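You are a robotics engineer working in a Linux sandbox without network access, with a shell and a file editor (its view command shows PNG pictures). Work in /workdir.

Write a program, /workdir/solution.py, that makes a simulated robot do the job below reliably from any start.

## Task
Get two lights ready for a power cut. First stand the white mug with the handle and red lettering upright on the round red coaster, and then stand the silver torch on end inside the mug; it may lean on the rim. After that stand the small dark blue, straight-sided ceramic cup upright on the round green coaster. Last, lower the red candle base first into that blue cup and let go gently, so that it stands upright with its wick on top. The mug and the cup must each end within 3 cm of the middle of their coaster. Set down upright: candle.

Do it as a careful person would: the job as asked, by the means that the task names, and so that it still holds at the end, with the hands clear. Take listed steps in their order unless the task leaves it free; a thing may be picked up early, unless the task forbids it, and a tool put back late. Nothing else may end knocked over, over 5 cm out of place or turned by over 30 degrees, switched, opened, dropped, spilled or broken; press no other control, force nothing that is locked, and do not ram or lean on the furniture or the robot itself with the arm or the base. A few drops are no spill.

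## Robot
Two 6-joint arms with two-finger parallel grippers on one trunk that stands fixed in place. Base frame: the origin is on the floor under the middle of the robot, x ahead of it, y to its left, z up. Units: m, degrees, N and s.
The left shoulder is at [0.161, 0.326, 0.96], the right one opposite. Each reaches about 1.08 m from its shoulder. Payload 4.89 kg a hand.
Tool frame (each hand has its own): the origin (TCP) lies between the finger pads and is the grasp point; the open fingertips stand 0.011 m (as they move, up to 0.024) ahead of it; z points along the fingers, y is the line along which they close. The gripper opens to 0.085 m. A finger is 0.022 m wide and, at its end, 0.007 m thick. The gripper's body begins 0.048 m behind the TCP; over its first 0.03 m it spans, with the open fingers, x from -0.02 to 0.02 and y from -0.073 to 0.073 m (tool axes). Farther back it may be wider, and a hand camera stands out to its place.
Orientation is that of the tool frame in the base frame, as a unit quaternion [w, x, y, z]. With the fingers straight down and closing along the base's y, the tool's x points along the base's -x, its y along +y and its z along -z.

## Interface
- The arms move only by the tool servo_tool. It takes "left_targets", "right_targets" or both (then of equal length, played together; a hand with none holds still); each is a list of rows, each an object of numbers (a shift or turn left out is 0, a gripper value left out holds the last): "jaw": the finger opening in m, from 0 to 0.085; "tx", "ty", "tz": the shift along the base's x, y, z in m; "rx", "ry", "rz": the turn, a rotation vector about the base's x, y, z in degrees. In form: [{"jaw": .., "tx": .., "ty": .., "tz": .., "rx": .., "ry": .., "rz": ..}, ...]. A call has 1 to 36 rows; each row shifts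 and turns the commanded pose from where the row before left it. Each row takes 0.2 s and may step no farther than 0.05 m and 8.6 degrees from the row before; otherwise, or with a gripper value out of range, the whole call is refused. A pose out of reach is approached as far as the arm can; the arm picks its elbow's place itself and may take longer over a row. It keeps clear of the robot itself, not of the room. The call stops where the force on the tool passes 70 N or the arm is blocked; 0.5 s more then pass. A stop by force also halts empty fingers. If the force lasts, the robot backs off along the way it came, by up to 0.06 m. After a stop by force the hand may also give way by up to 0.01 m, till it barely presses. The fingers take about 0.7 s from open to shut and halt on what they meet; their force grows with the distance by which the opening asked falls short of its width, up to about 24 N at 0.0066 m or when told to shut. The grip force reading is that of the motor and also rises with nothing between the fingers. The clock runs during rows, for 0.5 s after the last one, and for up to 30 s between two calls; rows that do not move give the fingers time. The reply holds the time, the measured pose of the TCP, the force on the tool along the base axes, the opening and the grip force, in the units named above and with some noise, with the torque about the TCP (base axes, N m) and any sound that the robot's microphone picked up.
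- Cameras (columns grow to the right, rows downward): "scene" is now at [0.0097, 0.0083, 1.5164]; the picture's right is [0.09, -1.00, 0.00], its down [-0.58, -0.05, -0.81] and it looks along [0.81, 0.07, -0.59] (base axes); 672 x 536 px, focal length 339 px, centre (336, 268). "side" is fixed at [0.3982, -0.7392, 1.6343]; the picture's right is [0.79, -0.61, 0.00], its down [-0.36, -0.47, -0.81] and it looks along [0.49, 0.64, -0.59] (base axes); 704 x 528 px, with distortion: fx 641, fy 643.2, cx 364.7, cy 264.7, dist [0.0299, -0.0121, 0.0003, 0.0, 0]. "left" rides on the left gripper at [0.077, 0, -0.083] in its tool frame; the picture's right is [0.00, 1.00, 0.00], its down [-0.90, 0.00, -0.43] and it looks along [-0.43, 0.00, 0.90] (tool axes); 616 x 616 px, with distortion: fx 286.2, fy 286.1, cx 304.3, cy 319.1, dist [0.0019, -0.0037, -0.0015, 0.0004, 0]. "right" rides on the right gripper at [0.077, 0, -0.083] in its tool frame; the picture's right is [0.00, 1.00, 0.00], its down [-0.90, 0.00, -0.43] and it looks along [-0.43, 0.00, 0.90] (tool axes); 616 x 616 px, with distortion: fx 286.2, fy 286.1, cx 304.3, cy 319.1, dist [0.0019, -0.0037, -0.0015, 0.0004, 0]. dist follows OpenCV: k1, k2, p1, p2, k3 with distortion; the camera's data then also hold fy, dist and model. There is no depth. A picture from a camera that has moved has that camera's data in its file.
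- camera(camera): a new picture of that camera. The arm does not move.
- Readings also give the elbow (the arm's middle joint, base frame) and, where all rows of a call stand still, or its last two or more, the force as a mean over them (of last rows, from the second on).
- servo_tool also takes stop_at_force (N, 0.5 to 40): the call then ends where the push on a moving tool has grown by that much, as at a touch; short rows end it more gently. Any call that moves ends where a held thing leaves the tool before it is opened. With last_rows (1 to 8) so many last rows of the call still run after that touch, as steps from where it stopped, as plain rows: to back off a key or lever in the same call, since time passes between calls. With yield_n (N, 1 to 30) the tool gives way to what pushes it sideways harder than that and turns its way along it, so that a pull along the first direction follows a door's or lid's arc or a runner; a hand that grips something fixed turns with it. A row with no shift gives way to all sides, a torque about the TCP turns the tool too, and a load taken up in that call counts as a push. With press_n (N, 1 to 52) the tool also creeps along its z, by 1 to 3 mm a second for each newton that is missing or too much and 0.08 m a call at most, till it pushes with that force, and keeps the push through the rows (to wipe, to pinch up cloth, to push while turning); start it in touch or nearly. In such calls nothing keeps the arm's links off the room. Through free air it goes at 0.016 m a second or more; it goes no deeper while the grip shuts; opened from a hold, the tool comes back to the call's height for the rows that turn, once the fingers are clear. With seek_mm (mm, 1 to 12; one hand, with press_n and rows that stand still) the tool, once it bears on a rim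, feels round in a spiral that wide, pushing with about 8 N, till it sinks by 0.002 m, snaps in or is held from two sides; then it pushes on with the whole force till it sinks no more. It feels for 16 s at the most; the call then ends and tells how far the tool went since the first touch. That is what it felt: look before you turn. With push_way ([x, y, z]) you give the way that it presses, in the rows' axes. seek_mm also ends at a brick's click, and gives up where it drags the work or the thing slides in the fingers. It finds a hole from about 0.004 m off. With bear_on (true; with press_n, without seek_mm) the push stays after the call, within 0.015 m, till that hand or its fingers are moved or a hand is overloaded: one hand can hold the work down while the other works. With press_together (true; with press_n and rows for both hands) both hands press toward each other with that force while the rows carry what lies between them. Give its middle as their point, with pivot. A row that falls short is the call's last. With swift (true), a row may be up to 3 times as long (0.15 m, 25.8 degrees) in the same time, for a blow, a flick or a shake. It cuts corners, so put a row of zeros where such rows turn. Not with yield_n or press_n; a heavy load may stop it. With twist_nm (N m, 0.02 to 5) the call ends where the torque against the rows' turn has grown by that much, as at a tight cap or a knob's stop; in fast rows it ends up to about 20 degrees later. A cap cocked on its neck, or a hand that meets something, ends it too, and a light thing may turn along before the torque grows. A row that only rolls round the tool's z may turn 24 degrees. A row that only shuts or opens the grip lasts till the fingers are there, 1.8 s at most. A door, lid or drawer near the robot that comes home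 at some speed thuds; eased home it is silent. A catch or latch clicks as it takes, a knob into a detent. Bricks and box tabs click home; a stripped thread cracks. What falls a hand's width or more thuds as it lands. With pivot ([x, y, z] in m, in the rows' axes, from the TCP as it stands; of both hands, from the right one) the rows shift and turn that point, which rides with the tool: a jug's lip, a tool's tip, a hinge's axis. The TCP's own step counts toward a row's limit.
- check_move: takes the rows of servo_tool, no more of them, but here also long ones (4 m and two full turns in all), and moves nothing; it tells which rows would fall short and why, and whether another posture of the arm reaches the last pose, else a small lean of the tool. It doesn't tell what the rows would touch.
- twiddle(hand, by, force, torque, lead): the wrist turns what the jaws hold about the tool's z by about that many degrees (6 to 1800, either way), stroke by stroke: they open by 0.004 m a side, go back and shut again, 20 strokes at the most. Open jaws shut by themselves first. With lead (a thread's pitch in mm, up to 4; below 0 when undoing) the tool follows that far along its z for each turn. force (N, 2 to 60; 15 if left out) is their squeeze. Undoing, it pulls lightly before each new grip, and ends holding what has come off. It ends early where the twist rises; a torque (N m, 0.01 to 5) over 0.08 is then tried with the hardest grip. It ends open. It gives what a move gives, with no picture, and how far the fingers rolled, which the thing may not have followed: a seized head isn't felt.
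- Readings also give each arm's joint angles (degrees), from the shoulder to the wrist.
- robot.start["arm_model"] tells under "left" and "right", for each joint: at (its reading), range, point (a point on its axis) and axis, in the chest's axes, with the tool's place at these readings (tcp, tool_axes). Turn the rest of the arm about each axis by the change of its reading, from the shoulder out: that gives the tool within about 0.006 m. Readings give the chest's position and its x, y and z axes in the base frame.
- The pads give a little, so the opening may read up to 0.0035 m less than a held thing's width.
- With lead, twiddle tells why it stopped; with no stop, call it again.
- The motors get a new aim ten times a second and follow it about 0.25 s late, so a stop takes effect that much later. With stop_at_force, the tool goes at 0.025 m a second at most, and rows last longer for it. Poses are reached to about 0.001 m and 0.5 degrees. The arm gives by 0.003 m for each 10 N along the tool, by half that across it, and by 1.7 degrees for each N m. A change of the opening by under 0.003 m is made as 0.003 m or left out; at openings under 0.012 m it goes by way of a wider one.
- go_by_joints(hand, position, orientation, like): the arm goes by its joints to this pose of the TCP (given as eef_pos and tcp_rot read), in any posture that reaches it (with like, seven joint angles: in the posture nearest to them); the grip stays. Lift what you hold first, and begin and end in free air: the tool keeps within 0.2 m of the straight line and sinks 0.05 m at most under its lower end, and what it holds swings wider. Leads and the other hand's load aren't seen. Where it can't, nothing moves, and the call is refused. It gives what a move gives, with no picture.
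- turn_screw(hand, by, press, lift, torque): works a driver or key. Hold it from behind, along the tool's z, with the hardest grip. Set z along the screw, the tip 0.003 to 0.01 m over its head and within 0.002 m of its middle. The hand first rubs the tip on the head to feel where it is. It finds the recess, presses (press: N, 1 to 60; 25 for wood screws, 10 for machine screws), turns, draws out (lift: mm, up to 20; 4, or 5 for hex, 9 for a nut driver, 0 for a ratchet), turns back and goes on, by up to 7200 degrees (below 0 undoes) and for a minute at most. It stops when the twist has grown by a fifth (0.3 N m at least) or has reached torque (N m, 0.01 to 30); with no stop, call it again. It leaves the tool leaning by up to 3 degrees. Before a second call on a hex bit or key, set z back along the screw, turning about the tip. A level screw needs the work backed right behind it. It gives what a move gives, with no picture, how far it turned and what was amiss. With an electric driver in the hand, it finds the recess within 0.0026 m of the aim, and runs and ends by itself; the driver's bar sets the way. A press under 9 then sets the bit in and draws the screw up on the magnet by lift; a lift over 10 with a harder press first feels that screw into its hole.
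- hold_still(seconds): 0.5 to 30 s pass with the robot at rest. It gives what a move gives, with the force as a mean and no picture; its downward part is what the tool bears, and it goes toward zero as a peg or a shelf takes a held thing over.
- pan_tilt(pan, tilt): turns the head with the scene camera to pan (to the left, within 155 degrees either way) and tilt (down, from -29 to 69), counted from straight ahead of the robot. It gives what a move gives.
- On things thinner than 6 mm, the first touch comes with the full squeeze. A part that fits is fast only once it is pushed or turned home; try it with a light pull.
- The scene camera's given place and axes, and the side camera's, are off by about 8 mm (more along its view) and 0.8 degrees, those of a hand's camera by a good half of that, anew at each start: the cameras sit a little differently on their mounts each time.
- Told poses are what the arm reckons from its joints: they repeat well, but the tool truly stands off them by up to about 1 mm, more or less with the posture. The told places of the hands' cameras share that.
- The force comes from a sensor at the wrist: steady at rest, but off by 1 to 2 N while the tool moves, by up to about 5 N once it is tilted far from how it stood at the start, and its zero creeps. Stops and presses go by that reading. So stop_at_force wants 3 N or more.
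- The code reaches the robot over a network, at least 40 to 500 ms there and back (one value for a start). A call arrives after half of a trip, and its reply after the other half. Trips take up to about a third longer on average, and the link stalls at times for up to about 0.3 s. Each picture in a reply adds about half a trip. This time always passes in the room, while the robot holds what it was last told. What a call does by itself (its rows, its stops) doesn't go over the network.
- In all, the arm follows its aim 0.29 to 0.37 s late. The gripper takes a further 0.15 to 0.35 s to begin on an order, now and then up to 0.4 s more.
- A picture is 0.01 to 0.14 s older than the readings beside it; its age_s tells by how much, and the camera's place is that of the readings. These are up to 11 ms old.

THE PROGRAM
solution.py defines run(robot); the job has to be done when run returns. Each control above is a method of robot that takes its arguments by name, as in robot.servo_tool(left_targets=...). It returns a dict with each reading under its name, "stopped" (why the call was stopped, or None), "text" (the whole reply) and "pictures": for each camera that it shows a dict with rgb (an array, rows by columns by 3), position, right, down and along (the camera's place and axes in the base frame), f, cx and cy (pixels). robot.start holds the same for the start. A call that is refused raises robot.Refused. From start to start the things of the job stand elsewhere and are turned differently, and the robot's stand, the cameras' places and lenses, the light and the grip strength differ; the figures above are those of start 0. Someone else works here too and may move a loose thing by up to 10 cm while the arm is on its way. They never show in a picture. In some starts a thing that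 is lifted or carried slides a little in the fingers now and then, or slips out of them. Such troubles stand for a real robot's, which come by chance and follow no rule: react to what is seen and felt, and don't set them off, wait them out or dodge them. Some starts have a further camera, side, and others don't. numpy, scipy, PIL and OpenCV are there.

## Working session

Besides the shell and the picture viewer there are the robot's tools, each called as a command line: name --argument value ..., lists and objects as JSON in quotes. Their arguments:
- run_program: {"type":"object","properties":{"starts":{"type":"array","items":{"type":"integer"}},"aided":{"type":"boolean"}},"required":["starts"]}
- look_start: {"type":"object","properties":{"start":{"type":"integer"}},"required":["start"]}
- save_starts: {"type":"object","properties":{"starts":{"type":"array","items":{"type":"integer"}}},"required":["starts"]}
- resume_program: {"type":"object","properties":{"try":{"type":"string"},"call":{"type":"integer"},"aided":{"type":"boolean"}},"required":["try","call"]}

Start 0 reads:
time_s: 0.0
left_eef_pos: [0.3896, 0.577, 1.2336]
left_tcp_rot: [0.0, 0.0, 1.0, 0.0]
left_wrist_force: [0.0, 0.0, 0.0]
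left_wrist_torque: [0.0, 0.0, 0.0]
left_finger_gap: 0.0852
left_grip_force: 0.0
left_joint angles: [-47.0, -18.7, 0.0, 91.9, 73.3, 90.0, -47.0]
left_elbow: [-0.028, 0.316, 1.3628]
right_eef_pos: [0.4901, -0.2716, 1.197]
right_tcp_rot: [0.0, 0.0, 1.0, 0.001]
right_wrist_force: [0.0, 0.0, 0.0]
right_wrist_torque: [0.0, 0.0, 0.0]
right_finger_gap: 0.0852
right_grip_force: 0.1
right_joint angles: [1.9, -7.2, 0.0, 88.7, 81.6, 89.9, 1.9]
right_elbow: [0.0069, -0.415, 1.3819]
chest position: [-0.0002, 0.0, 0.96]
chest axes: [[1.0, -0.0002, 0.0], [0.0002, 1.0, 0.0], [0.0, 0.0, 1.0]]
head pan, tilt: [5.0, 35.9]
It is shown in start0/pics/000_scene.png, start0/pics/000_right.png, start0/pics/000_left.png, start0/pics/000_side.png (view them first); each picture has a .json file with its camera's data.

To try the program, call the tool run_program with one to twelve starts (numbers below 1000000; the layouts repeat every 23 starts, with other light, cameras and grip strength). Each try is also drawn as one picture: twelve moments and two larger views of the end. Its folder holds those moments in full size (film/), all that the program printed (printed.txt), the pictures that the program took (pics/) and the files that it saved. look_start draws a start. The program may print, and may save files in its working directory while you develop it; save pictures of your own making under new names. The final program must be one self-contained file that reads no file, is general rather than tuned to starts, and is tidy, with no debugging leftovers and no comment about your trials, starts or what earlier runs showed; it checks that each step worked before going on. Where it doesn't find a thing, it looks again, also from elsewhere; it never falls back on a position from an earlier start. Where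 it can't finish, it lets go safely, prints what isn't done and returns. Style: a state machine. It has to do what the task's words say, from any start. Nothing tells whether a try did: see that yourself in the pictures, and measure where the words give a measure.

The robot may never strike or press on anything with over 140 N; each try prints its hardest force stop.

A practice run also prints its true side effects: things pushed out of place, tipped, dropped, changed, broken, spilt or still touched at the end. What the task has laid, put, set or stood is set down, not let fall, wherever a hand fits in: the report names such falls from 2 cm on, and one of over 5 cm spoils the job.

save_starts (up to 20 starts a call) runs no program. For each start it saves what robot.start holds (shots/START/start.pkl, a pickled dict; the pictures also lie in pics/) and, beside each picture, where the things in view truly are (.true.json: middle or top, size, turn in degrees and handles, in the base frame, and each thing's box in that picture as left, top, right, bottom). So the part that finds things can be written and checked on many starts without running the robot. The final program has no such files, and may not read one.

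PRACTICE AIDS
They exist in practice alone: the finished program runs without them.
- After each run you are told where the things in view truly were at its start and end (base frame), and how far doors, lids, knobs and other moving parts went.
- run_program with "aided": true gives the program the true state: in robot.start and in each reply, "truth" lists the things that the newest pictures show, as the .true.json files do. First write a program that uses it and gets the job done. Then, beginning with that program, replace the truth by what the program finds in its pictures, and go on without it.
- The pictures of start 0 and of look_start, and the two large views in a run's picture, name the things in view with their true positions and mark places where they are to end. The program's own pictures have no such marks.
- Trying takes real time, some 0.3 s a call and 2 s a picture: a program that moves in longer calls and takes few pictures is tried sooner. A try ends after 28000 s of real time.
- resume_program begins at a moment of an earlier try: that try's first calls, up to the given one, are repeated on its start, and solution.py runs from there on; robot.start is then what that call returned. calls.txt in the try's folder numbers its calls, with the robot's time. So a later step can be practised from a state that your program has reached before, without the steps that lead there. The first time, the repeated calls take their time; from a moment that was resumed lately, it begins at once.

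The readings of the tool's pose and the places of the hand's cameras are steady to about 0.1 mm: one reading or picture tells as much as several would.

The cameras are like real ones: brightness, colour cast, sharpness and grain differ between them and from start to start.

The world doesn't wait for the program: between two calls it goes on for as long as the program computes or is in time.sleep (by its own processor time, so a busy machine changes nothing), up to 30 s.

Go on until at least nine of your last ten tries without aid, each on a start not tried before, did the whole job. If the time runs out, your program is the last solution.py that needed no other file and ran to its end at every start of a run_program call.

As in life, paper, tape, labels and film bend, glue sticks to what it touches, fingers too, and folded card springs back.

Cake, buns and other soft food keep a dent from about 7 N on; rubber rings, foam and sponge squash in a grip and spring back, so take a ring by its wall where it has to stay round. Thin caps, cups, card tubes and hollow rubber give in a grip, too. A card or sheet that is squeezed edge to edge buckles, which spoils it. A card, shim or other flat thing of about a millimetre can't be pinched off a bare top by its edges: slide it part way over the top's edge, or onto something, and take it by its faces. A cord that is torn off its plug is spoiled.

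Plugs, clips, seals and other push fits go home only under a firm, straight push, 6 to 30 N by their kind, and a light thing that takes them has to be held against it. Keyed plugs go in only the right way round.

```bash
cd /workdir; ls -laR . | head -50; cat start0/pics/*.json; nproc; free -g; python -V; python -c "import cv2, scipy, numpy; print(cv2.__version__, scipy.__version__, numpy.__version__)"
```

```text
.:
total 16
drwxr-xr-x  4 agent agent 4096 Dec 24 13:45 .
drwxr-xr-x 22 root  root  4096 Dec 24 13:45 ..
drwxr-xr-x  2 agent agent 4096 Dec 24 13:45 pics
drwxr-xr-x  3 agent agent 4096 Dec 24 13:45 start0

./pics:
total 8
drwxr-xr-x 2 agent agent 4096 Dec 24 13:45 .
drwxr-xr-x 4 agent agent 4096 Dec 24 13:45 ..

./start0:
total 12
drwxr-xr-x 3 agent agent 4096 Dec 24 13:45 .
drwxr-xr-x 4 agent agent 4096 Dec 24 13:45 ..
drwxr-xr-x 2 agent agent 4096 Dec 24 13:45 pics

./start0/pics:
total 2208
drwxr-xr-x 2 agent agent   4096 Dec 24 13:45 .
drwxr-xr-x 3 agent agent   4096 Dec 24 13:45 ..
-rw-r--r-- 1 agent agent    273 Jan  1  1970 000_left.json
-rw-r--r-- 1 agent agent 552053 Jan  1  1970 000_left.png
-rw-r--r-- 1 agent agent    274 Jan  1  1970 000_right.json
-rw-r--r-- 1 agent agent 537008 Jan  1  1970 000_right.png
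-rw-r--r-- 1 agent agent    198 Jan  1  1970 000_scene.json
-rw-r--r-- 1 agent agent 537983 Jan  1  1970 000_scene.png
-rw-r--r-- 1 agent agent    274 Jan  1  1970 000_side.json
-rw-r--r-- 1 agent agent 599854 Jan  1  1970 000_side.png
{"position": [0.3129, 0.5771, 1.3172], "right": [0.0004, 1.0, 0.001], "down": [0.9023, -0.0007, 0.4312], "along": [0.4312, 0.0007, -0.9023], "f": 286.2, "cx": 304.3, "cy": 319.1, "fy": 286.1, "dist": [0.0019, -0.0037, -0.0015, 0.0004, 0], "model": "radial", "age_s": 0.016}{"position": [0.4124, -0.2722, 1.2813], "right": [0.0004, 1.0, 0.0017], "down": [0.9024, -0.001, 0.4308], "along": [0.4308, 0.0014, -0.9024], "f": 286.2, "cx": 304.3, "cy": 319.1, "fy": 286.1, "dist": [0.0019, -0.0037, -0.0015, 0.0004, 0], "model": "radial", "age_s": 0.044}{"position": [0.0097, 0.0083, 1.5164], "right": [0.0863, -0.9963, 0.0], "down": [-0.5839, -0.0506, -0.8102], "along": [0.8072, 0.0699, -0.5861], "f": 339.2, "cx": 336.0, "cy": 268.0, "age_s": 0.031}{"position": [0.3982, -0.7392, 1.6343], "right": [0.7935, -0.6086, 0.0], "down": [-0.3571, -0.4656, -0.8098], "along": [0.4928, 0.6426, -0.5867], "f": 641.0, "cx": 364.7, "cy": 264.7, "fy": 643.2, "dist": [0.0299, -0.0121, 0.0003, 0.0, 0], "model": "radial", "age_s": 0.101}2
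               total        used        free      shared  buff/cache   available
Mem:               3           0           3           0           0           3
Swap:              0           0           0
Python 3.13.15
4.12.0 1.16.1 2.3.5
```

View /workdir/start0/pics/000_scene.png

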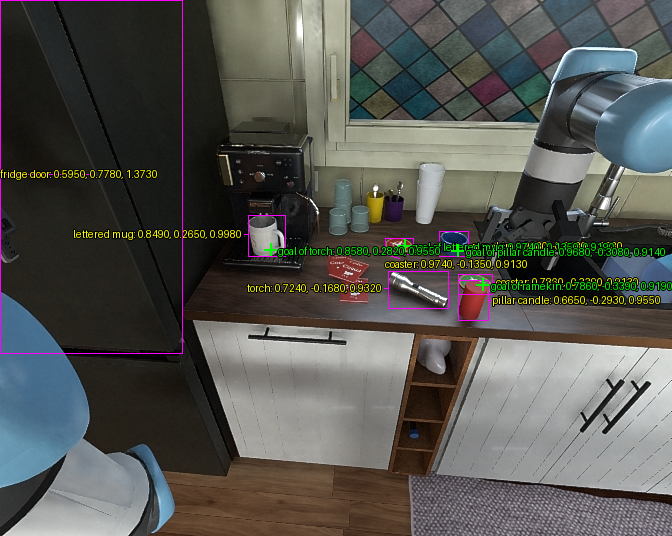

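View /workdir/start0/pics/000_right.png

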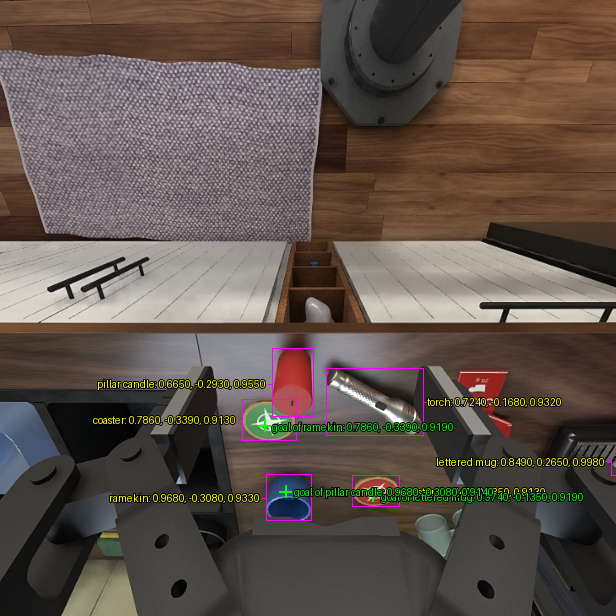

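View /workdir/start0/pics/000_left.png

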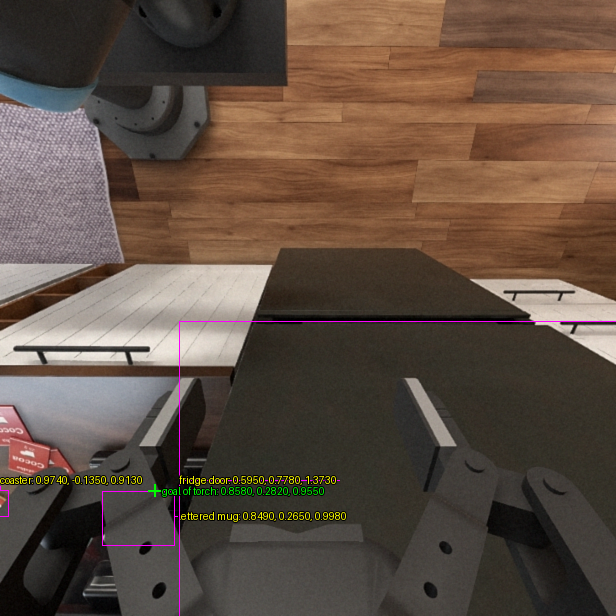

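View /workdir/start0/pics/000_side.png

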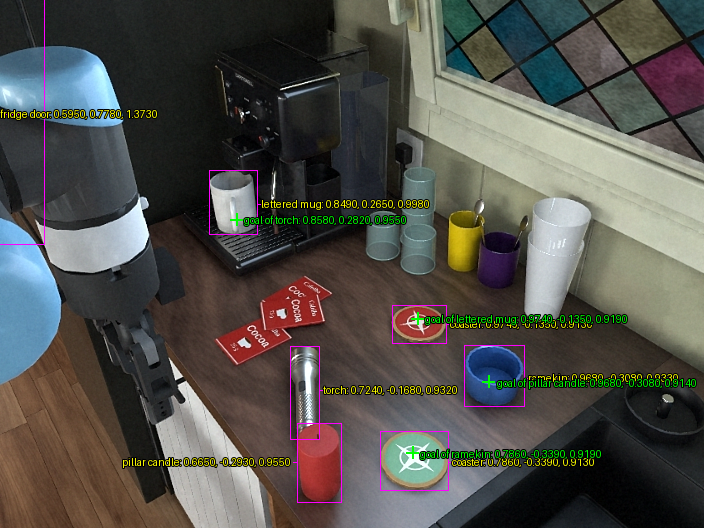

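save_starts --starts '[0,1,2,3,4,5,6,7,8,9,10,11,12,13,14,15,16,17,18,19]'

```text
shots/0: start.pkl, pics/000_scene.true.json, pics/000_right.true.json, pics/000_left.true.json, pics/000_side.true.json
shots/1: start.pkl, pics/000_scene.true.json, pics/000_right.true.json, pics/000_left.true.json, pics/000_side.true.json
shots/2: start.pkl, pics/000_scene.true.json, pics/000_right.true.json, pics/000_left.true.json, pics/000_side.true.json
shots/3: start.pkl, pics/000_scene.true.json, pics/000_right.true.json, pics/000_left.true.json, pics/000_side.true.json
shots/4: start.pkl, pics/000_scene.true.json, pics/000_right.true.json, pics/000_left.true.json, pics/000_side.true.json
shots/5: start.pkl, pics/000_scene.true.json, pics/000_right.true.json, pics/000_left.true.json, pics/000_side.true.json
shots/6: start.pkl, pics/000_scene.true.json, pics/000_right.true.json, pics/000_left.true.json, pics/000_side.true.json
shots/7: start.pkl, pics/000_scene.true.json, pics/000_right.true.json, pics/000_left.true.json, pics/000_side.true.json
shots/8: start.pkl, pics/000_scene.true.json, pics/000_right.true.json, pics/000_left.true.json, pics/000_side.true.json
shots/9: start.pkl, pics/000_scene.true.json, pics/000_right.true.json, pics/000_left.true.json, pics/000_side.true.json
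shots/10: start.pkl, pics/000_scene.true.json, pics/000_right.true.json, pics/000_left.true.json, pics/000_side.true.json
shots/11: start.pkl, pics/000_scene.true.json, pics/000_right.true.json, pics/000_left.true.json, pics/000_side.true.json
shots/12: start.pkl, pics/000_scene.true.json, pics/000_right.true.json, pics/000_left.true.json, pics/000_side.true.json
shots/13: start.pkl, pics/000_scene.true.json, pics/000_right.true.json, pics/000_left.true.json, pics/000_side.true.json
shots/14: start.pkl, pics/000_scene.true.json, pics/000_right.true.json, pics/000_left.true.json, pics/000_side.true.json
shots/15: start.pkl, pics/000_scene.true.json, pics/000_right.true.json, pics/000_left.true.json, pics/000_side.true.json
shots/16: start.pkl, pics/000_scene.true.json, pics/000_right.true.json, pics/000_left.true.json, pics/000_side.true.json
shots/17: start.pkl, pics/000_scene.true.json, pics/000_right.true.json, pics/000_left.true.json, pics/000_side.true.json
shots/18: start.pkl, pics/000_scene.true.json, pics/000_right.true.json, pics/000_left.true.json, pics/000_side.true.json
shots/19: start.pkl, pics/000_scene.true.json, pics/000_right.true.json, pics/000_left.true.json, pics/000_side.true.json
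```

save_starts --starts '[20,21,22,23,24,25,26,27,28,29,30,31,32,33,34,35,36,37,38,39]'

```text
shots/20: start.pkl, pics/000_scene.true.json, pics/000_right.true.json, pics/000_left.true.json, pics/000_side.true.json
shots/21: start.pkl, pics/000_scene.true.json, pics/000_right.true.json, pics/000_left.true.json, pics/000_side.true.json
shots/22: start.pkl, pics/000_scene.true.json, pics/000_right.true.json, pics/000_left.true.json, pics/000_side.true.json
shots/23: start.pkl, pics/000_scene.true.json, pics/000_right.true.json, pics/000_left.true.json, pics/000_side.true.json
shots/24: start.pkl, pics/000_scene.true.json, pics/000_right.true.json, pics/000_left.true.json, pics/000_side.true.json
shots/25: start.pkl, pics/000_scene.true.json, pics/000_right.true.json, pics/000_left.true.json, pics/000_side.true.json
shots/26: start.pkl, pics/000_scene.true.json, pics/000_right.true.json, pics/000_left.true.json, pics/000_side.true.json
shots/27: start.pkl, pics/000_scene.true.json, pics/000_right.true.json, pics/000_left.true.json, pics/000_side.true.json
shots/28: start.pkl, pics/000_scene.true.json, pics/000_right.true.json, pics/000_left.true.json, pics/000_side.true.json
shots/29: start.pkl, pics/000_scene.true.json, pics/000_right.true.json, pics/000_left.true.json, pics/000_side.true.json
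shots/30: start.pkl, pics/000_scene.true.json, pics/000_right.true.json, pics/000_left.true.json, pics/000_side.true.json
shots/31: start.pkl, pics/000_scene.true.json, pics/000_right.true.json, pics/000_left.true.json, pics/000_side.true.json
shots/32: start.pkl, pics/000_scene.true.json, pics/000_right.true.json, pics/000_left.true.json, pics/000_side.true.json
shots/33: start.pkl, pics/000_scene.true.json, pics/000_right.true.json, pics/000_left.true.json, pics/000_side.true.json
shots/34: start.pkl, pics/000_scene.true.json, pics/000_right.true.json, pics/000_left.true.json, pics/000_side.true.json
shots/35: start.pkl, pics/000_scene.true.json, pics/000_right.true.json, pics/000_left.true.json, pics/000_side.true.json
shots/36: start.pkl, pics/000_scene.true.json, pics/000_right.true.json, pics/000_left.true.json, pics/000_side.true.json
shots/37: start.pkl, pics/000_scene.true.json, pics/000_right.true.json, pics/000_left.true.json, pics/000_side.true.json
shots/38: start.pkl, pics/000_scene.true.json, pics/000_right.true.json, pics/000_left.true.json, pics/000_side.true.json
shots/39: start.pkl, pics/000_scene.true.json, pics/000_right.true.json, pics/000_left.true.json, pics/000_side.true.json
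```

```bash
cd /workdir; ls shots/0 shots/0/pics; cat shots/0/pics/000_scene.true.json; echo; python -c "
import pickle, numpy as np
s=pickle.load(open('shots/0/start.pkl','rb'))
for k,v in s.items():
    if k=='pictures':
        for c,p in v.items(): print(c,{a:(b.shape if a=='rgb' else b) for a,b in p.items()})
    else: print(k,v)
"
```

```text
shots/0:
pics
start.pkl

shots/0/pics:
000_left.json
000_left.png
000_left.true.json
000_right.json
000_right.png
000_right.true.json
000_scene.json
000_scene.png
000_scene.true.json
000_side.json
000_side.png
000_side.true.json
{"time_s": 0.0, "things": [{"name": "lettered mug", "centre": [0.849, 0.265, 0.998], "size": [0.119, 0.08, 0.098], "yaw": -118.0, "tilt": 0, "foot_top_z": [0.949, 1.047], "handles": [[0.825, 0.219, 1.005]], "box": [248, 215, 285, 256]}, {"name": "coaster", "centre": [0.974, -0.135, 0.913], "size": [0.092, 0.092, 0.006], "yaw": 64.0, "tilt": 0, "foot_top_z": [0.91, 0.916], "box": [385, 238, 413, 254]}, {"name": "torch", "centre": [0.724, -0.168, 0.932], "size": [0.167, 0.044, 0.044], "yaw": 58.0, "tilt": 0, "foot_top_z": [0.91, 0.954], "handles": [[0.712, -0.188, 0.928]], "box": [388, 271, 448, 308]}, {"name": "white mug", "top": [0.858, 0.282, 0.955], "size": [0.053, 0.053], "yaw": -118.0}, {"name": "ramekin", "centre": [0.968, -0.308, 0.933], "size": [0.084, 0.084, 0.045], "yaw": 116.0, "tilt": 0, "foot_top_z": [0.91, 0.955], "box": [439, 231, 468, 256]}, {"name": "coaster", "centre": [0.786, -0.339, 0.913], "size": [0.092, 0.092, 0.006], "yaw": -80.0, "tilt": 0, "foot_top_z": [0.91, 0.916], "box": [458, 274, 492, 294]}, {"name": "pillar candle", "centre": [0.665, -0.293, 0.955], "size": [0.052, 0.052, 0.09], "yaw": -9.0, "tilt": 0, "foot_top_z": [0.91, 1.0], "box": [458, 280, 488, 320]}, {"name": "ramekin",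 "top": [0.968, -0.308, 0.914], "size": [0.054, 0.054], "yaw": 116.0}, {"name": "fridge door", "centre": [0.595, 0.778, 1.373], "handles": [[0.568, 0.678, 0.797]], "moves": "turns", "axis": [0.0, 0.0, -1.0], "pivot": [0.59, 1.073, 0.0], "now": 0.0, "shut_open": [0.0, 110.0], "box": [0, 0, 182, 353]}]}
stopped None
text time_s: 0.0
left_eef_pos: [0.3896, 0.577, 1.2336]
left_tcp_rot: [0.0, 0.0, 1.0, 0.0]
left_wrist_force: [0.0, 0.0, 0.0]
left_wrist_torque: [0.0, 0.0, 0.0]
left_finger_gap: 0.0852
left_grip_force: 0.0
left_joint angles: [-47.0, -18.7, 0.0, 91.9, 73.3, 90.0, -47.0]
left_elbow: [-0.028, 0.316, 1.3628]
right_eef_pos: [0.4901, -0.2716, 1.197]
right_tcp_rot: [0.0, 0.0, 1.0, 0.001]
right_wrist_force: [0.0, 0.0, 0.0]
right_wrist_torque: [0.0, 0.0, 0.0]
right_finger_gap: 0.0852
right_grip_force: 0.1
right_joint angles: [1.9, -7.2, 0.0, 88.7, 81.6, 89.9, 1.9]
right_elbow: [0.0069, -0.415, 1.3819]
chest position: [-0.0002, 0.0, 0.96]
chest axes: [[1.0, -0.0002, 0.0], [0.0002, 1.0, 0.0], [0.0, 0.0, 1.0]]
head pan, tilt: [5.0, 35.9]
time_s 0.0
left_eef_pos [0.3896, 0.577, 1.2336]
left_tcp_rot [0.0, 0.0, 1.0, 0.0]
left_wrist_force [0.0, 0.0, 0.0]
left_wrist_torque [0.0, 0.0, 0.0]
left_finger_gap 0.0852
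left_grip_force 0.0
left_joint angles [-47.0, -18.7, 0.0, 91.9, 73.3, 90.0, -47.0]
left_elbow [-0.028, 0.316, 1.3628]
right_eef_pos [0.4901, -0.2716, 1.197]
right_tcp_rot [0.0, 0.0, 1.0, 0.001]
right_wrist_force [0.0, 0.0, 0.0]
right_wrist_torque [0.0, 0.0, 0.0]
right_finger_gap 0.0852
right_grip_force 0.1
right_joint angles [1.9, -7.2, 0.0, 88.7, 81.6, 89.9, 1.9]
right_elbow [0.0069, -0.415, 1.3819]
chest position [-0.0002, 0.0, 0.96]
chest axes [[1.0, -0.0002, 0.0], [0.0002, 1.0, 0.0], [0.0, 0.0, 1.0]]
head pan, tilt [5.0, 35.9]
scene {'position': array([0.0097, 0.0083, 1.5164]), 'right': array([ 0.0863, -0.9963,  0.    ]), 'down': array([-0.5839, -0.0506, -0.8102]), 'along': array([ 0.8072,  0.0699, -0.5861]), 'f': 339.2, 'cx': 336.0, 'cy': 268.0, 'age_s': 0.031, 'rgb': (536, 672, 3)}
right {'position': array([ 0.4124, -0.2722,  1.2813]), 'right': array([4.0e-04, 1.0e+00, 1.7e-03]), 'down': array([ 0.9024, -0.001 ,  0.4308]), 'along': array([ 0.4308,  0.0014, -0.9024]), 'f': 286.2, 'cx': 304.3, 'cy': 319.1, 'fy': 286.1, 'dist': array([ 0.0019, -0.0037, -0.0015,  0.0004,  0.    ]), 'model': 'radial', 'age_s': 0.044, 'rgb': (616, 616, 3)}
left {'position': array([0.3129, 0.5771, 1.3172]), 'right': array([4.e-04, 1.e+00, 1.e-03]), 'down': array([ 9.023e-01, -7.000e-04,  4.312e-01]), 'along': array([ 4.312e-01,  7.000e-04, -9.023e-01]), 'f': 286.2, 'cx': 304.3, 'cy': 319.1, 'fy': 286.1, 'dist': array([ 0.0019, -0.0037, -0.0015,  0.0004,  0.    ]), 'model': 'radial', 'age_s': 0.016, 'rgb': (616, 616, 3)}
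side {'position': array([ 0.3982, -0.7392,  1.6343]), 'right': array([ 0.7935, -0.6086,  0.    ]), 'down': array([-0.3571, -0.4656, -0.8098]), 'along': array([ 0.4928,  0.6426, -0.5867]), 'f': 641.0, 'cx': 364.7, 'cy': 264.7, 'fy': 643.2, 'dist': array([ 0.0299, -0.0121,  0.0003,  0.    ,  0.    ]), 'model': 'radial', 'age_s': 0.101, 'rgb': (528, 704, 3)}
arm_model {'left': {'at': [-47.04, -18.68, 0.0, 91.92, 73.27, 90.01, -47.01], 'range': [[-170.0, 170.0], [-95.0, 112.0], [0.0, 0.0], [2.0, 164.0], [-66.0, 273.0], [-170.0, 170.0], [-175.0, 175.0]], 'point': [[0.06, 0.42, 0.0], [0.161, 0.326, 0.0], [0.161, 0.326, 0.0], [-0.0276, 0.3156, 0.4026], [0.2282, 0.5903, 0.5156], [0.3211, 0.5038, 0.5156], [0.3893, 0.577, 0.4157]], 'axis': [[0.0, 0.0, -1.0], [-0.7319, 0.6814, 0.0], [0.0, 0.0, 0.0], [-0.7319, 0.6814, 0.0], [0.7319, -0.6814, 0.0], [0.6814, 0.7319, 0.0005], [-0.0002, -0.0005, 1.0]], 'slides': [False, False, False, False, False, False, False], 'tcp': [0.3893, 0.5771, 0.2736], 'tool_axes': [[-1.0, -0.0005, -0.0002], [-0.0005, 1.0, 0.0005], [0.0002, 0.0005, -1.0]]}, 'right': {'at': [1.88, -7.17, 0.0, 88.73, 81.55, 89.92, 1.86], 'range': [[-170.0, 170.0], [-95.0, 112.0], [0.0, 0.0], [2.0, 164.0], [-66.0, 273.0], [-170.0, 170.0], [-175.0, 175.0]], 'point': [[0.06, -0.42, 0.0], [0.0555, -0.2821, 0.0], [0.0555, -0.2821, 0.0], [0.0068, -0.4147, 0.4217], [0.3943, -0.402, 0.4792], [0.3902, -0.2751, 0.4792], [0.4901, -0.2716, 0.3792]], 'axis': [[0.0, 0.0, 1.0], [-0.0329, 0.9995, 0.0], [0.0, 0.0, 0.0], [-0.0329, 0.9995, 0.0], [0.0329, -0.9995, 0.0], [-0.9995, -0.0329, 0.0002], [-0.0003, 0.0014, -1.0]], 'slides': [False, False, False, False, False, False, False], 'tcp': [0.49, -0.2714, 0.2371], 'tool_axes': [[-1.0, -0.0004, 0.0003], [-0.0004, 1.0, 0.0014], [-0.0003, 0.0014, -1.0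]]}}
```

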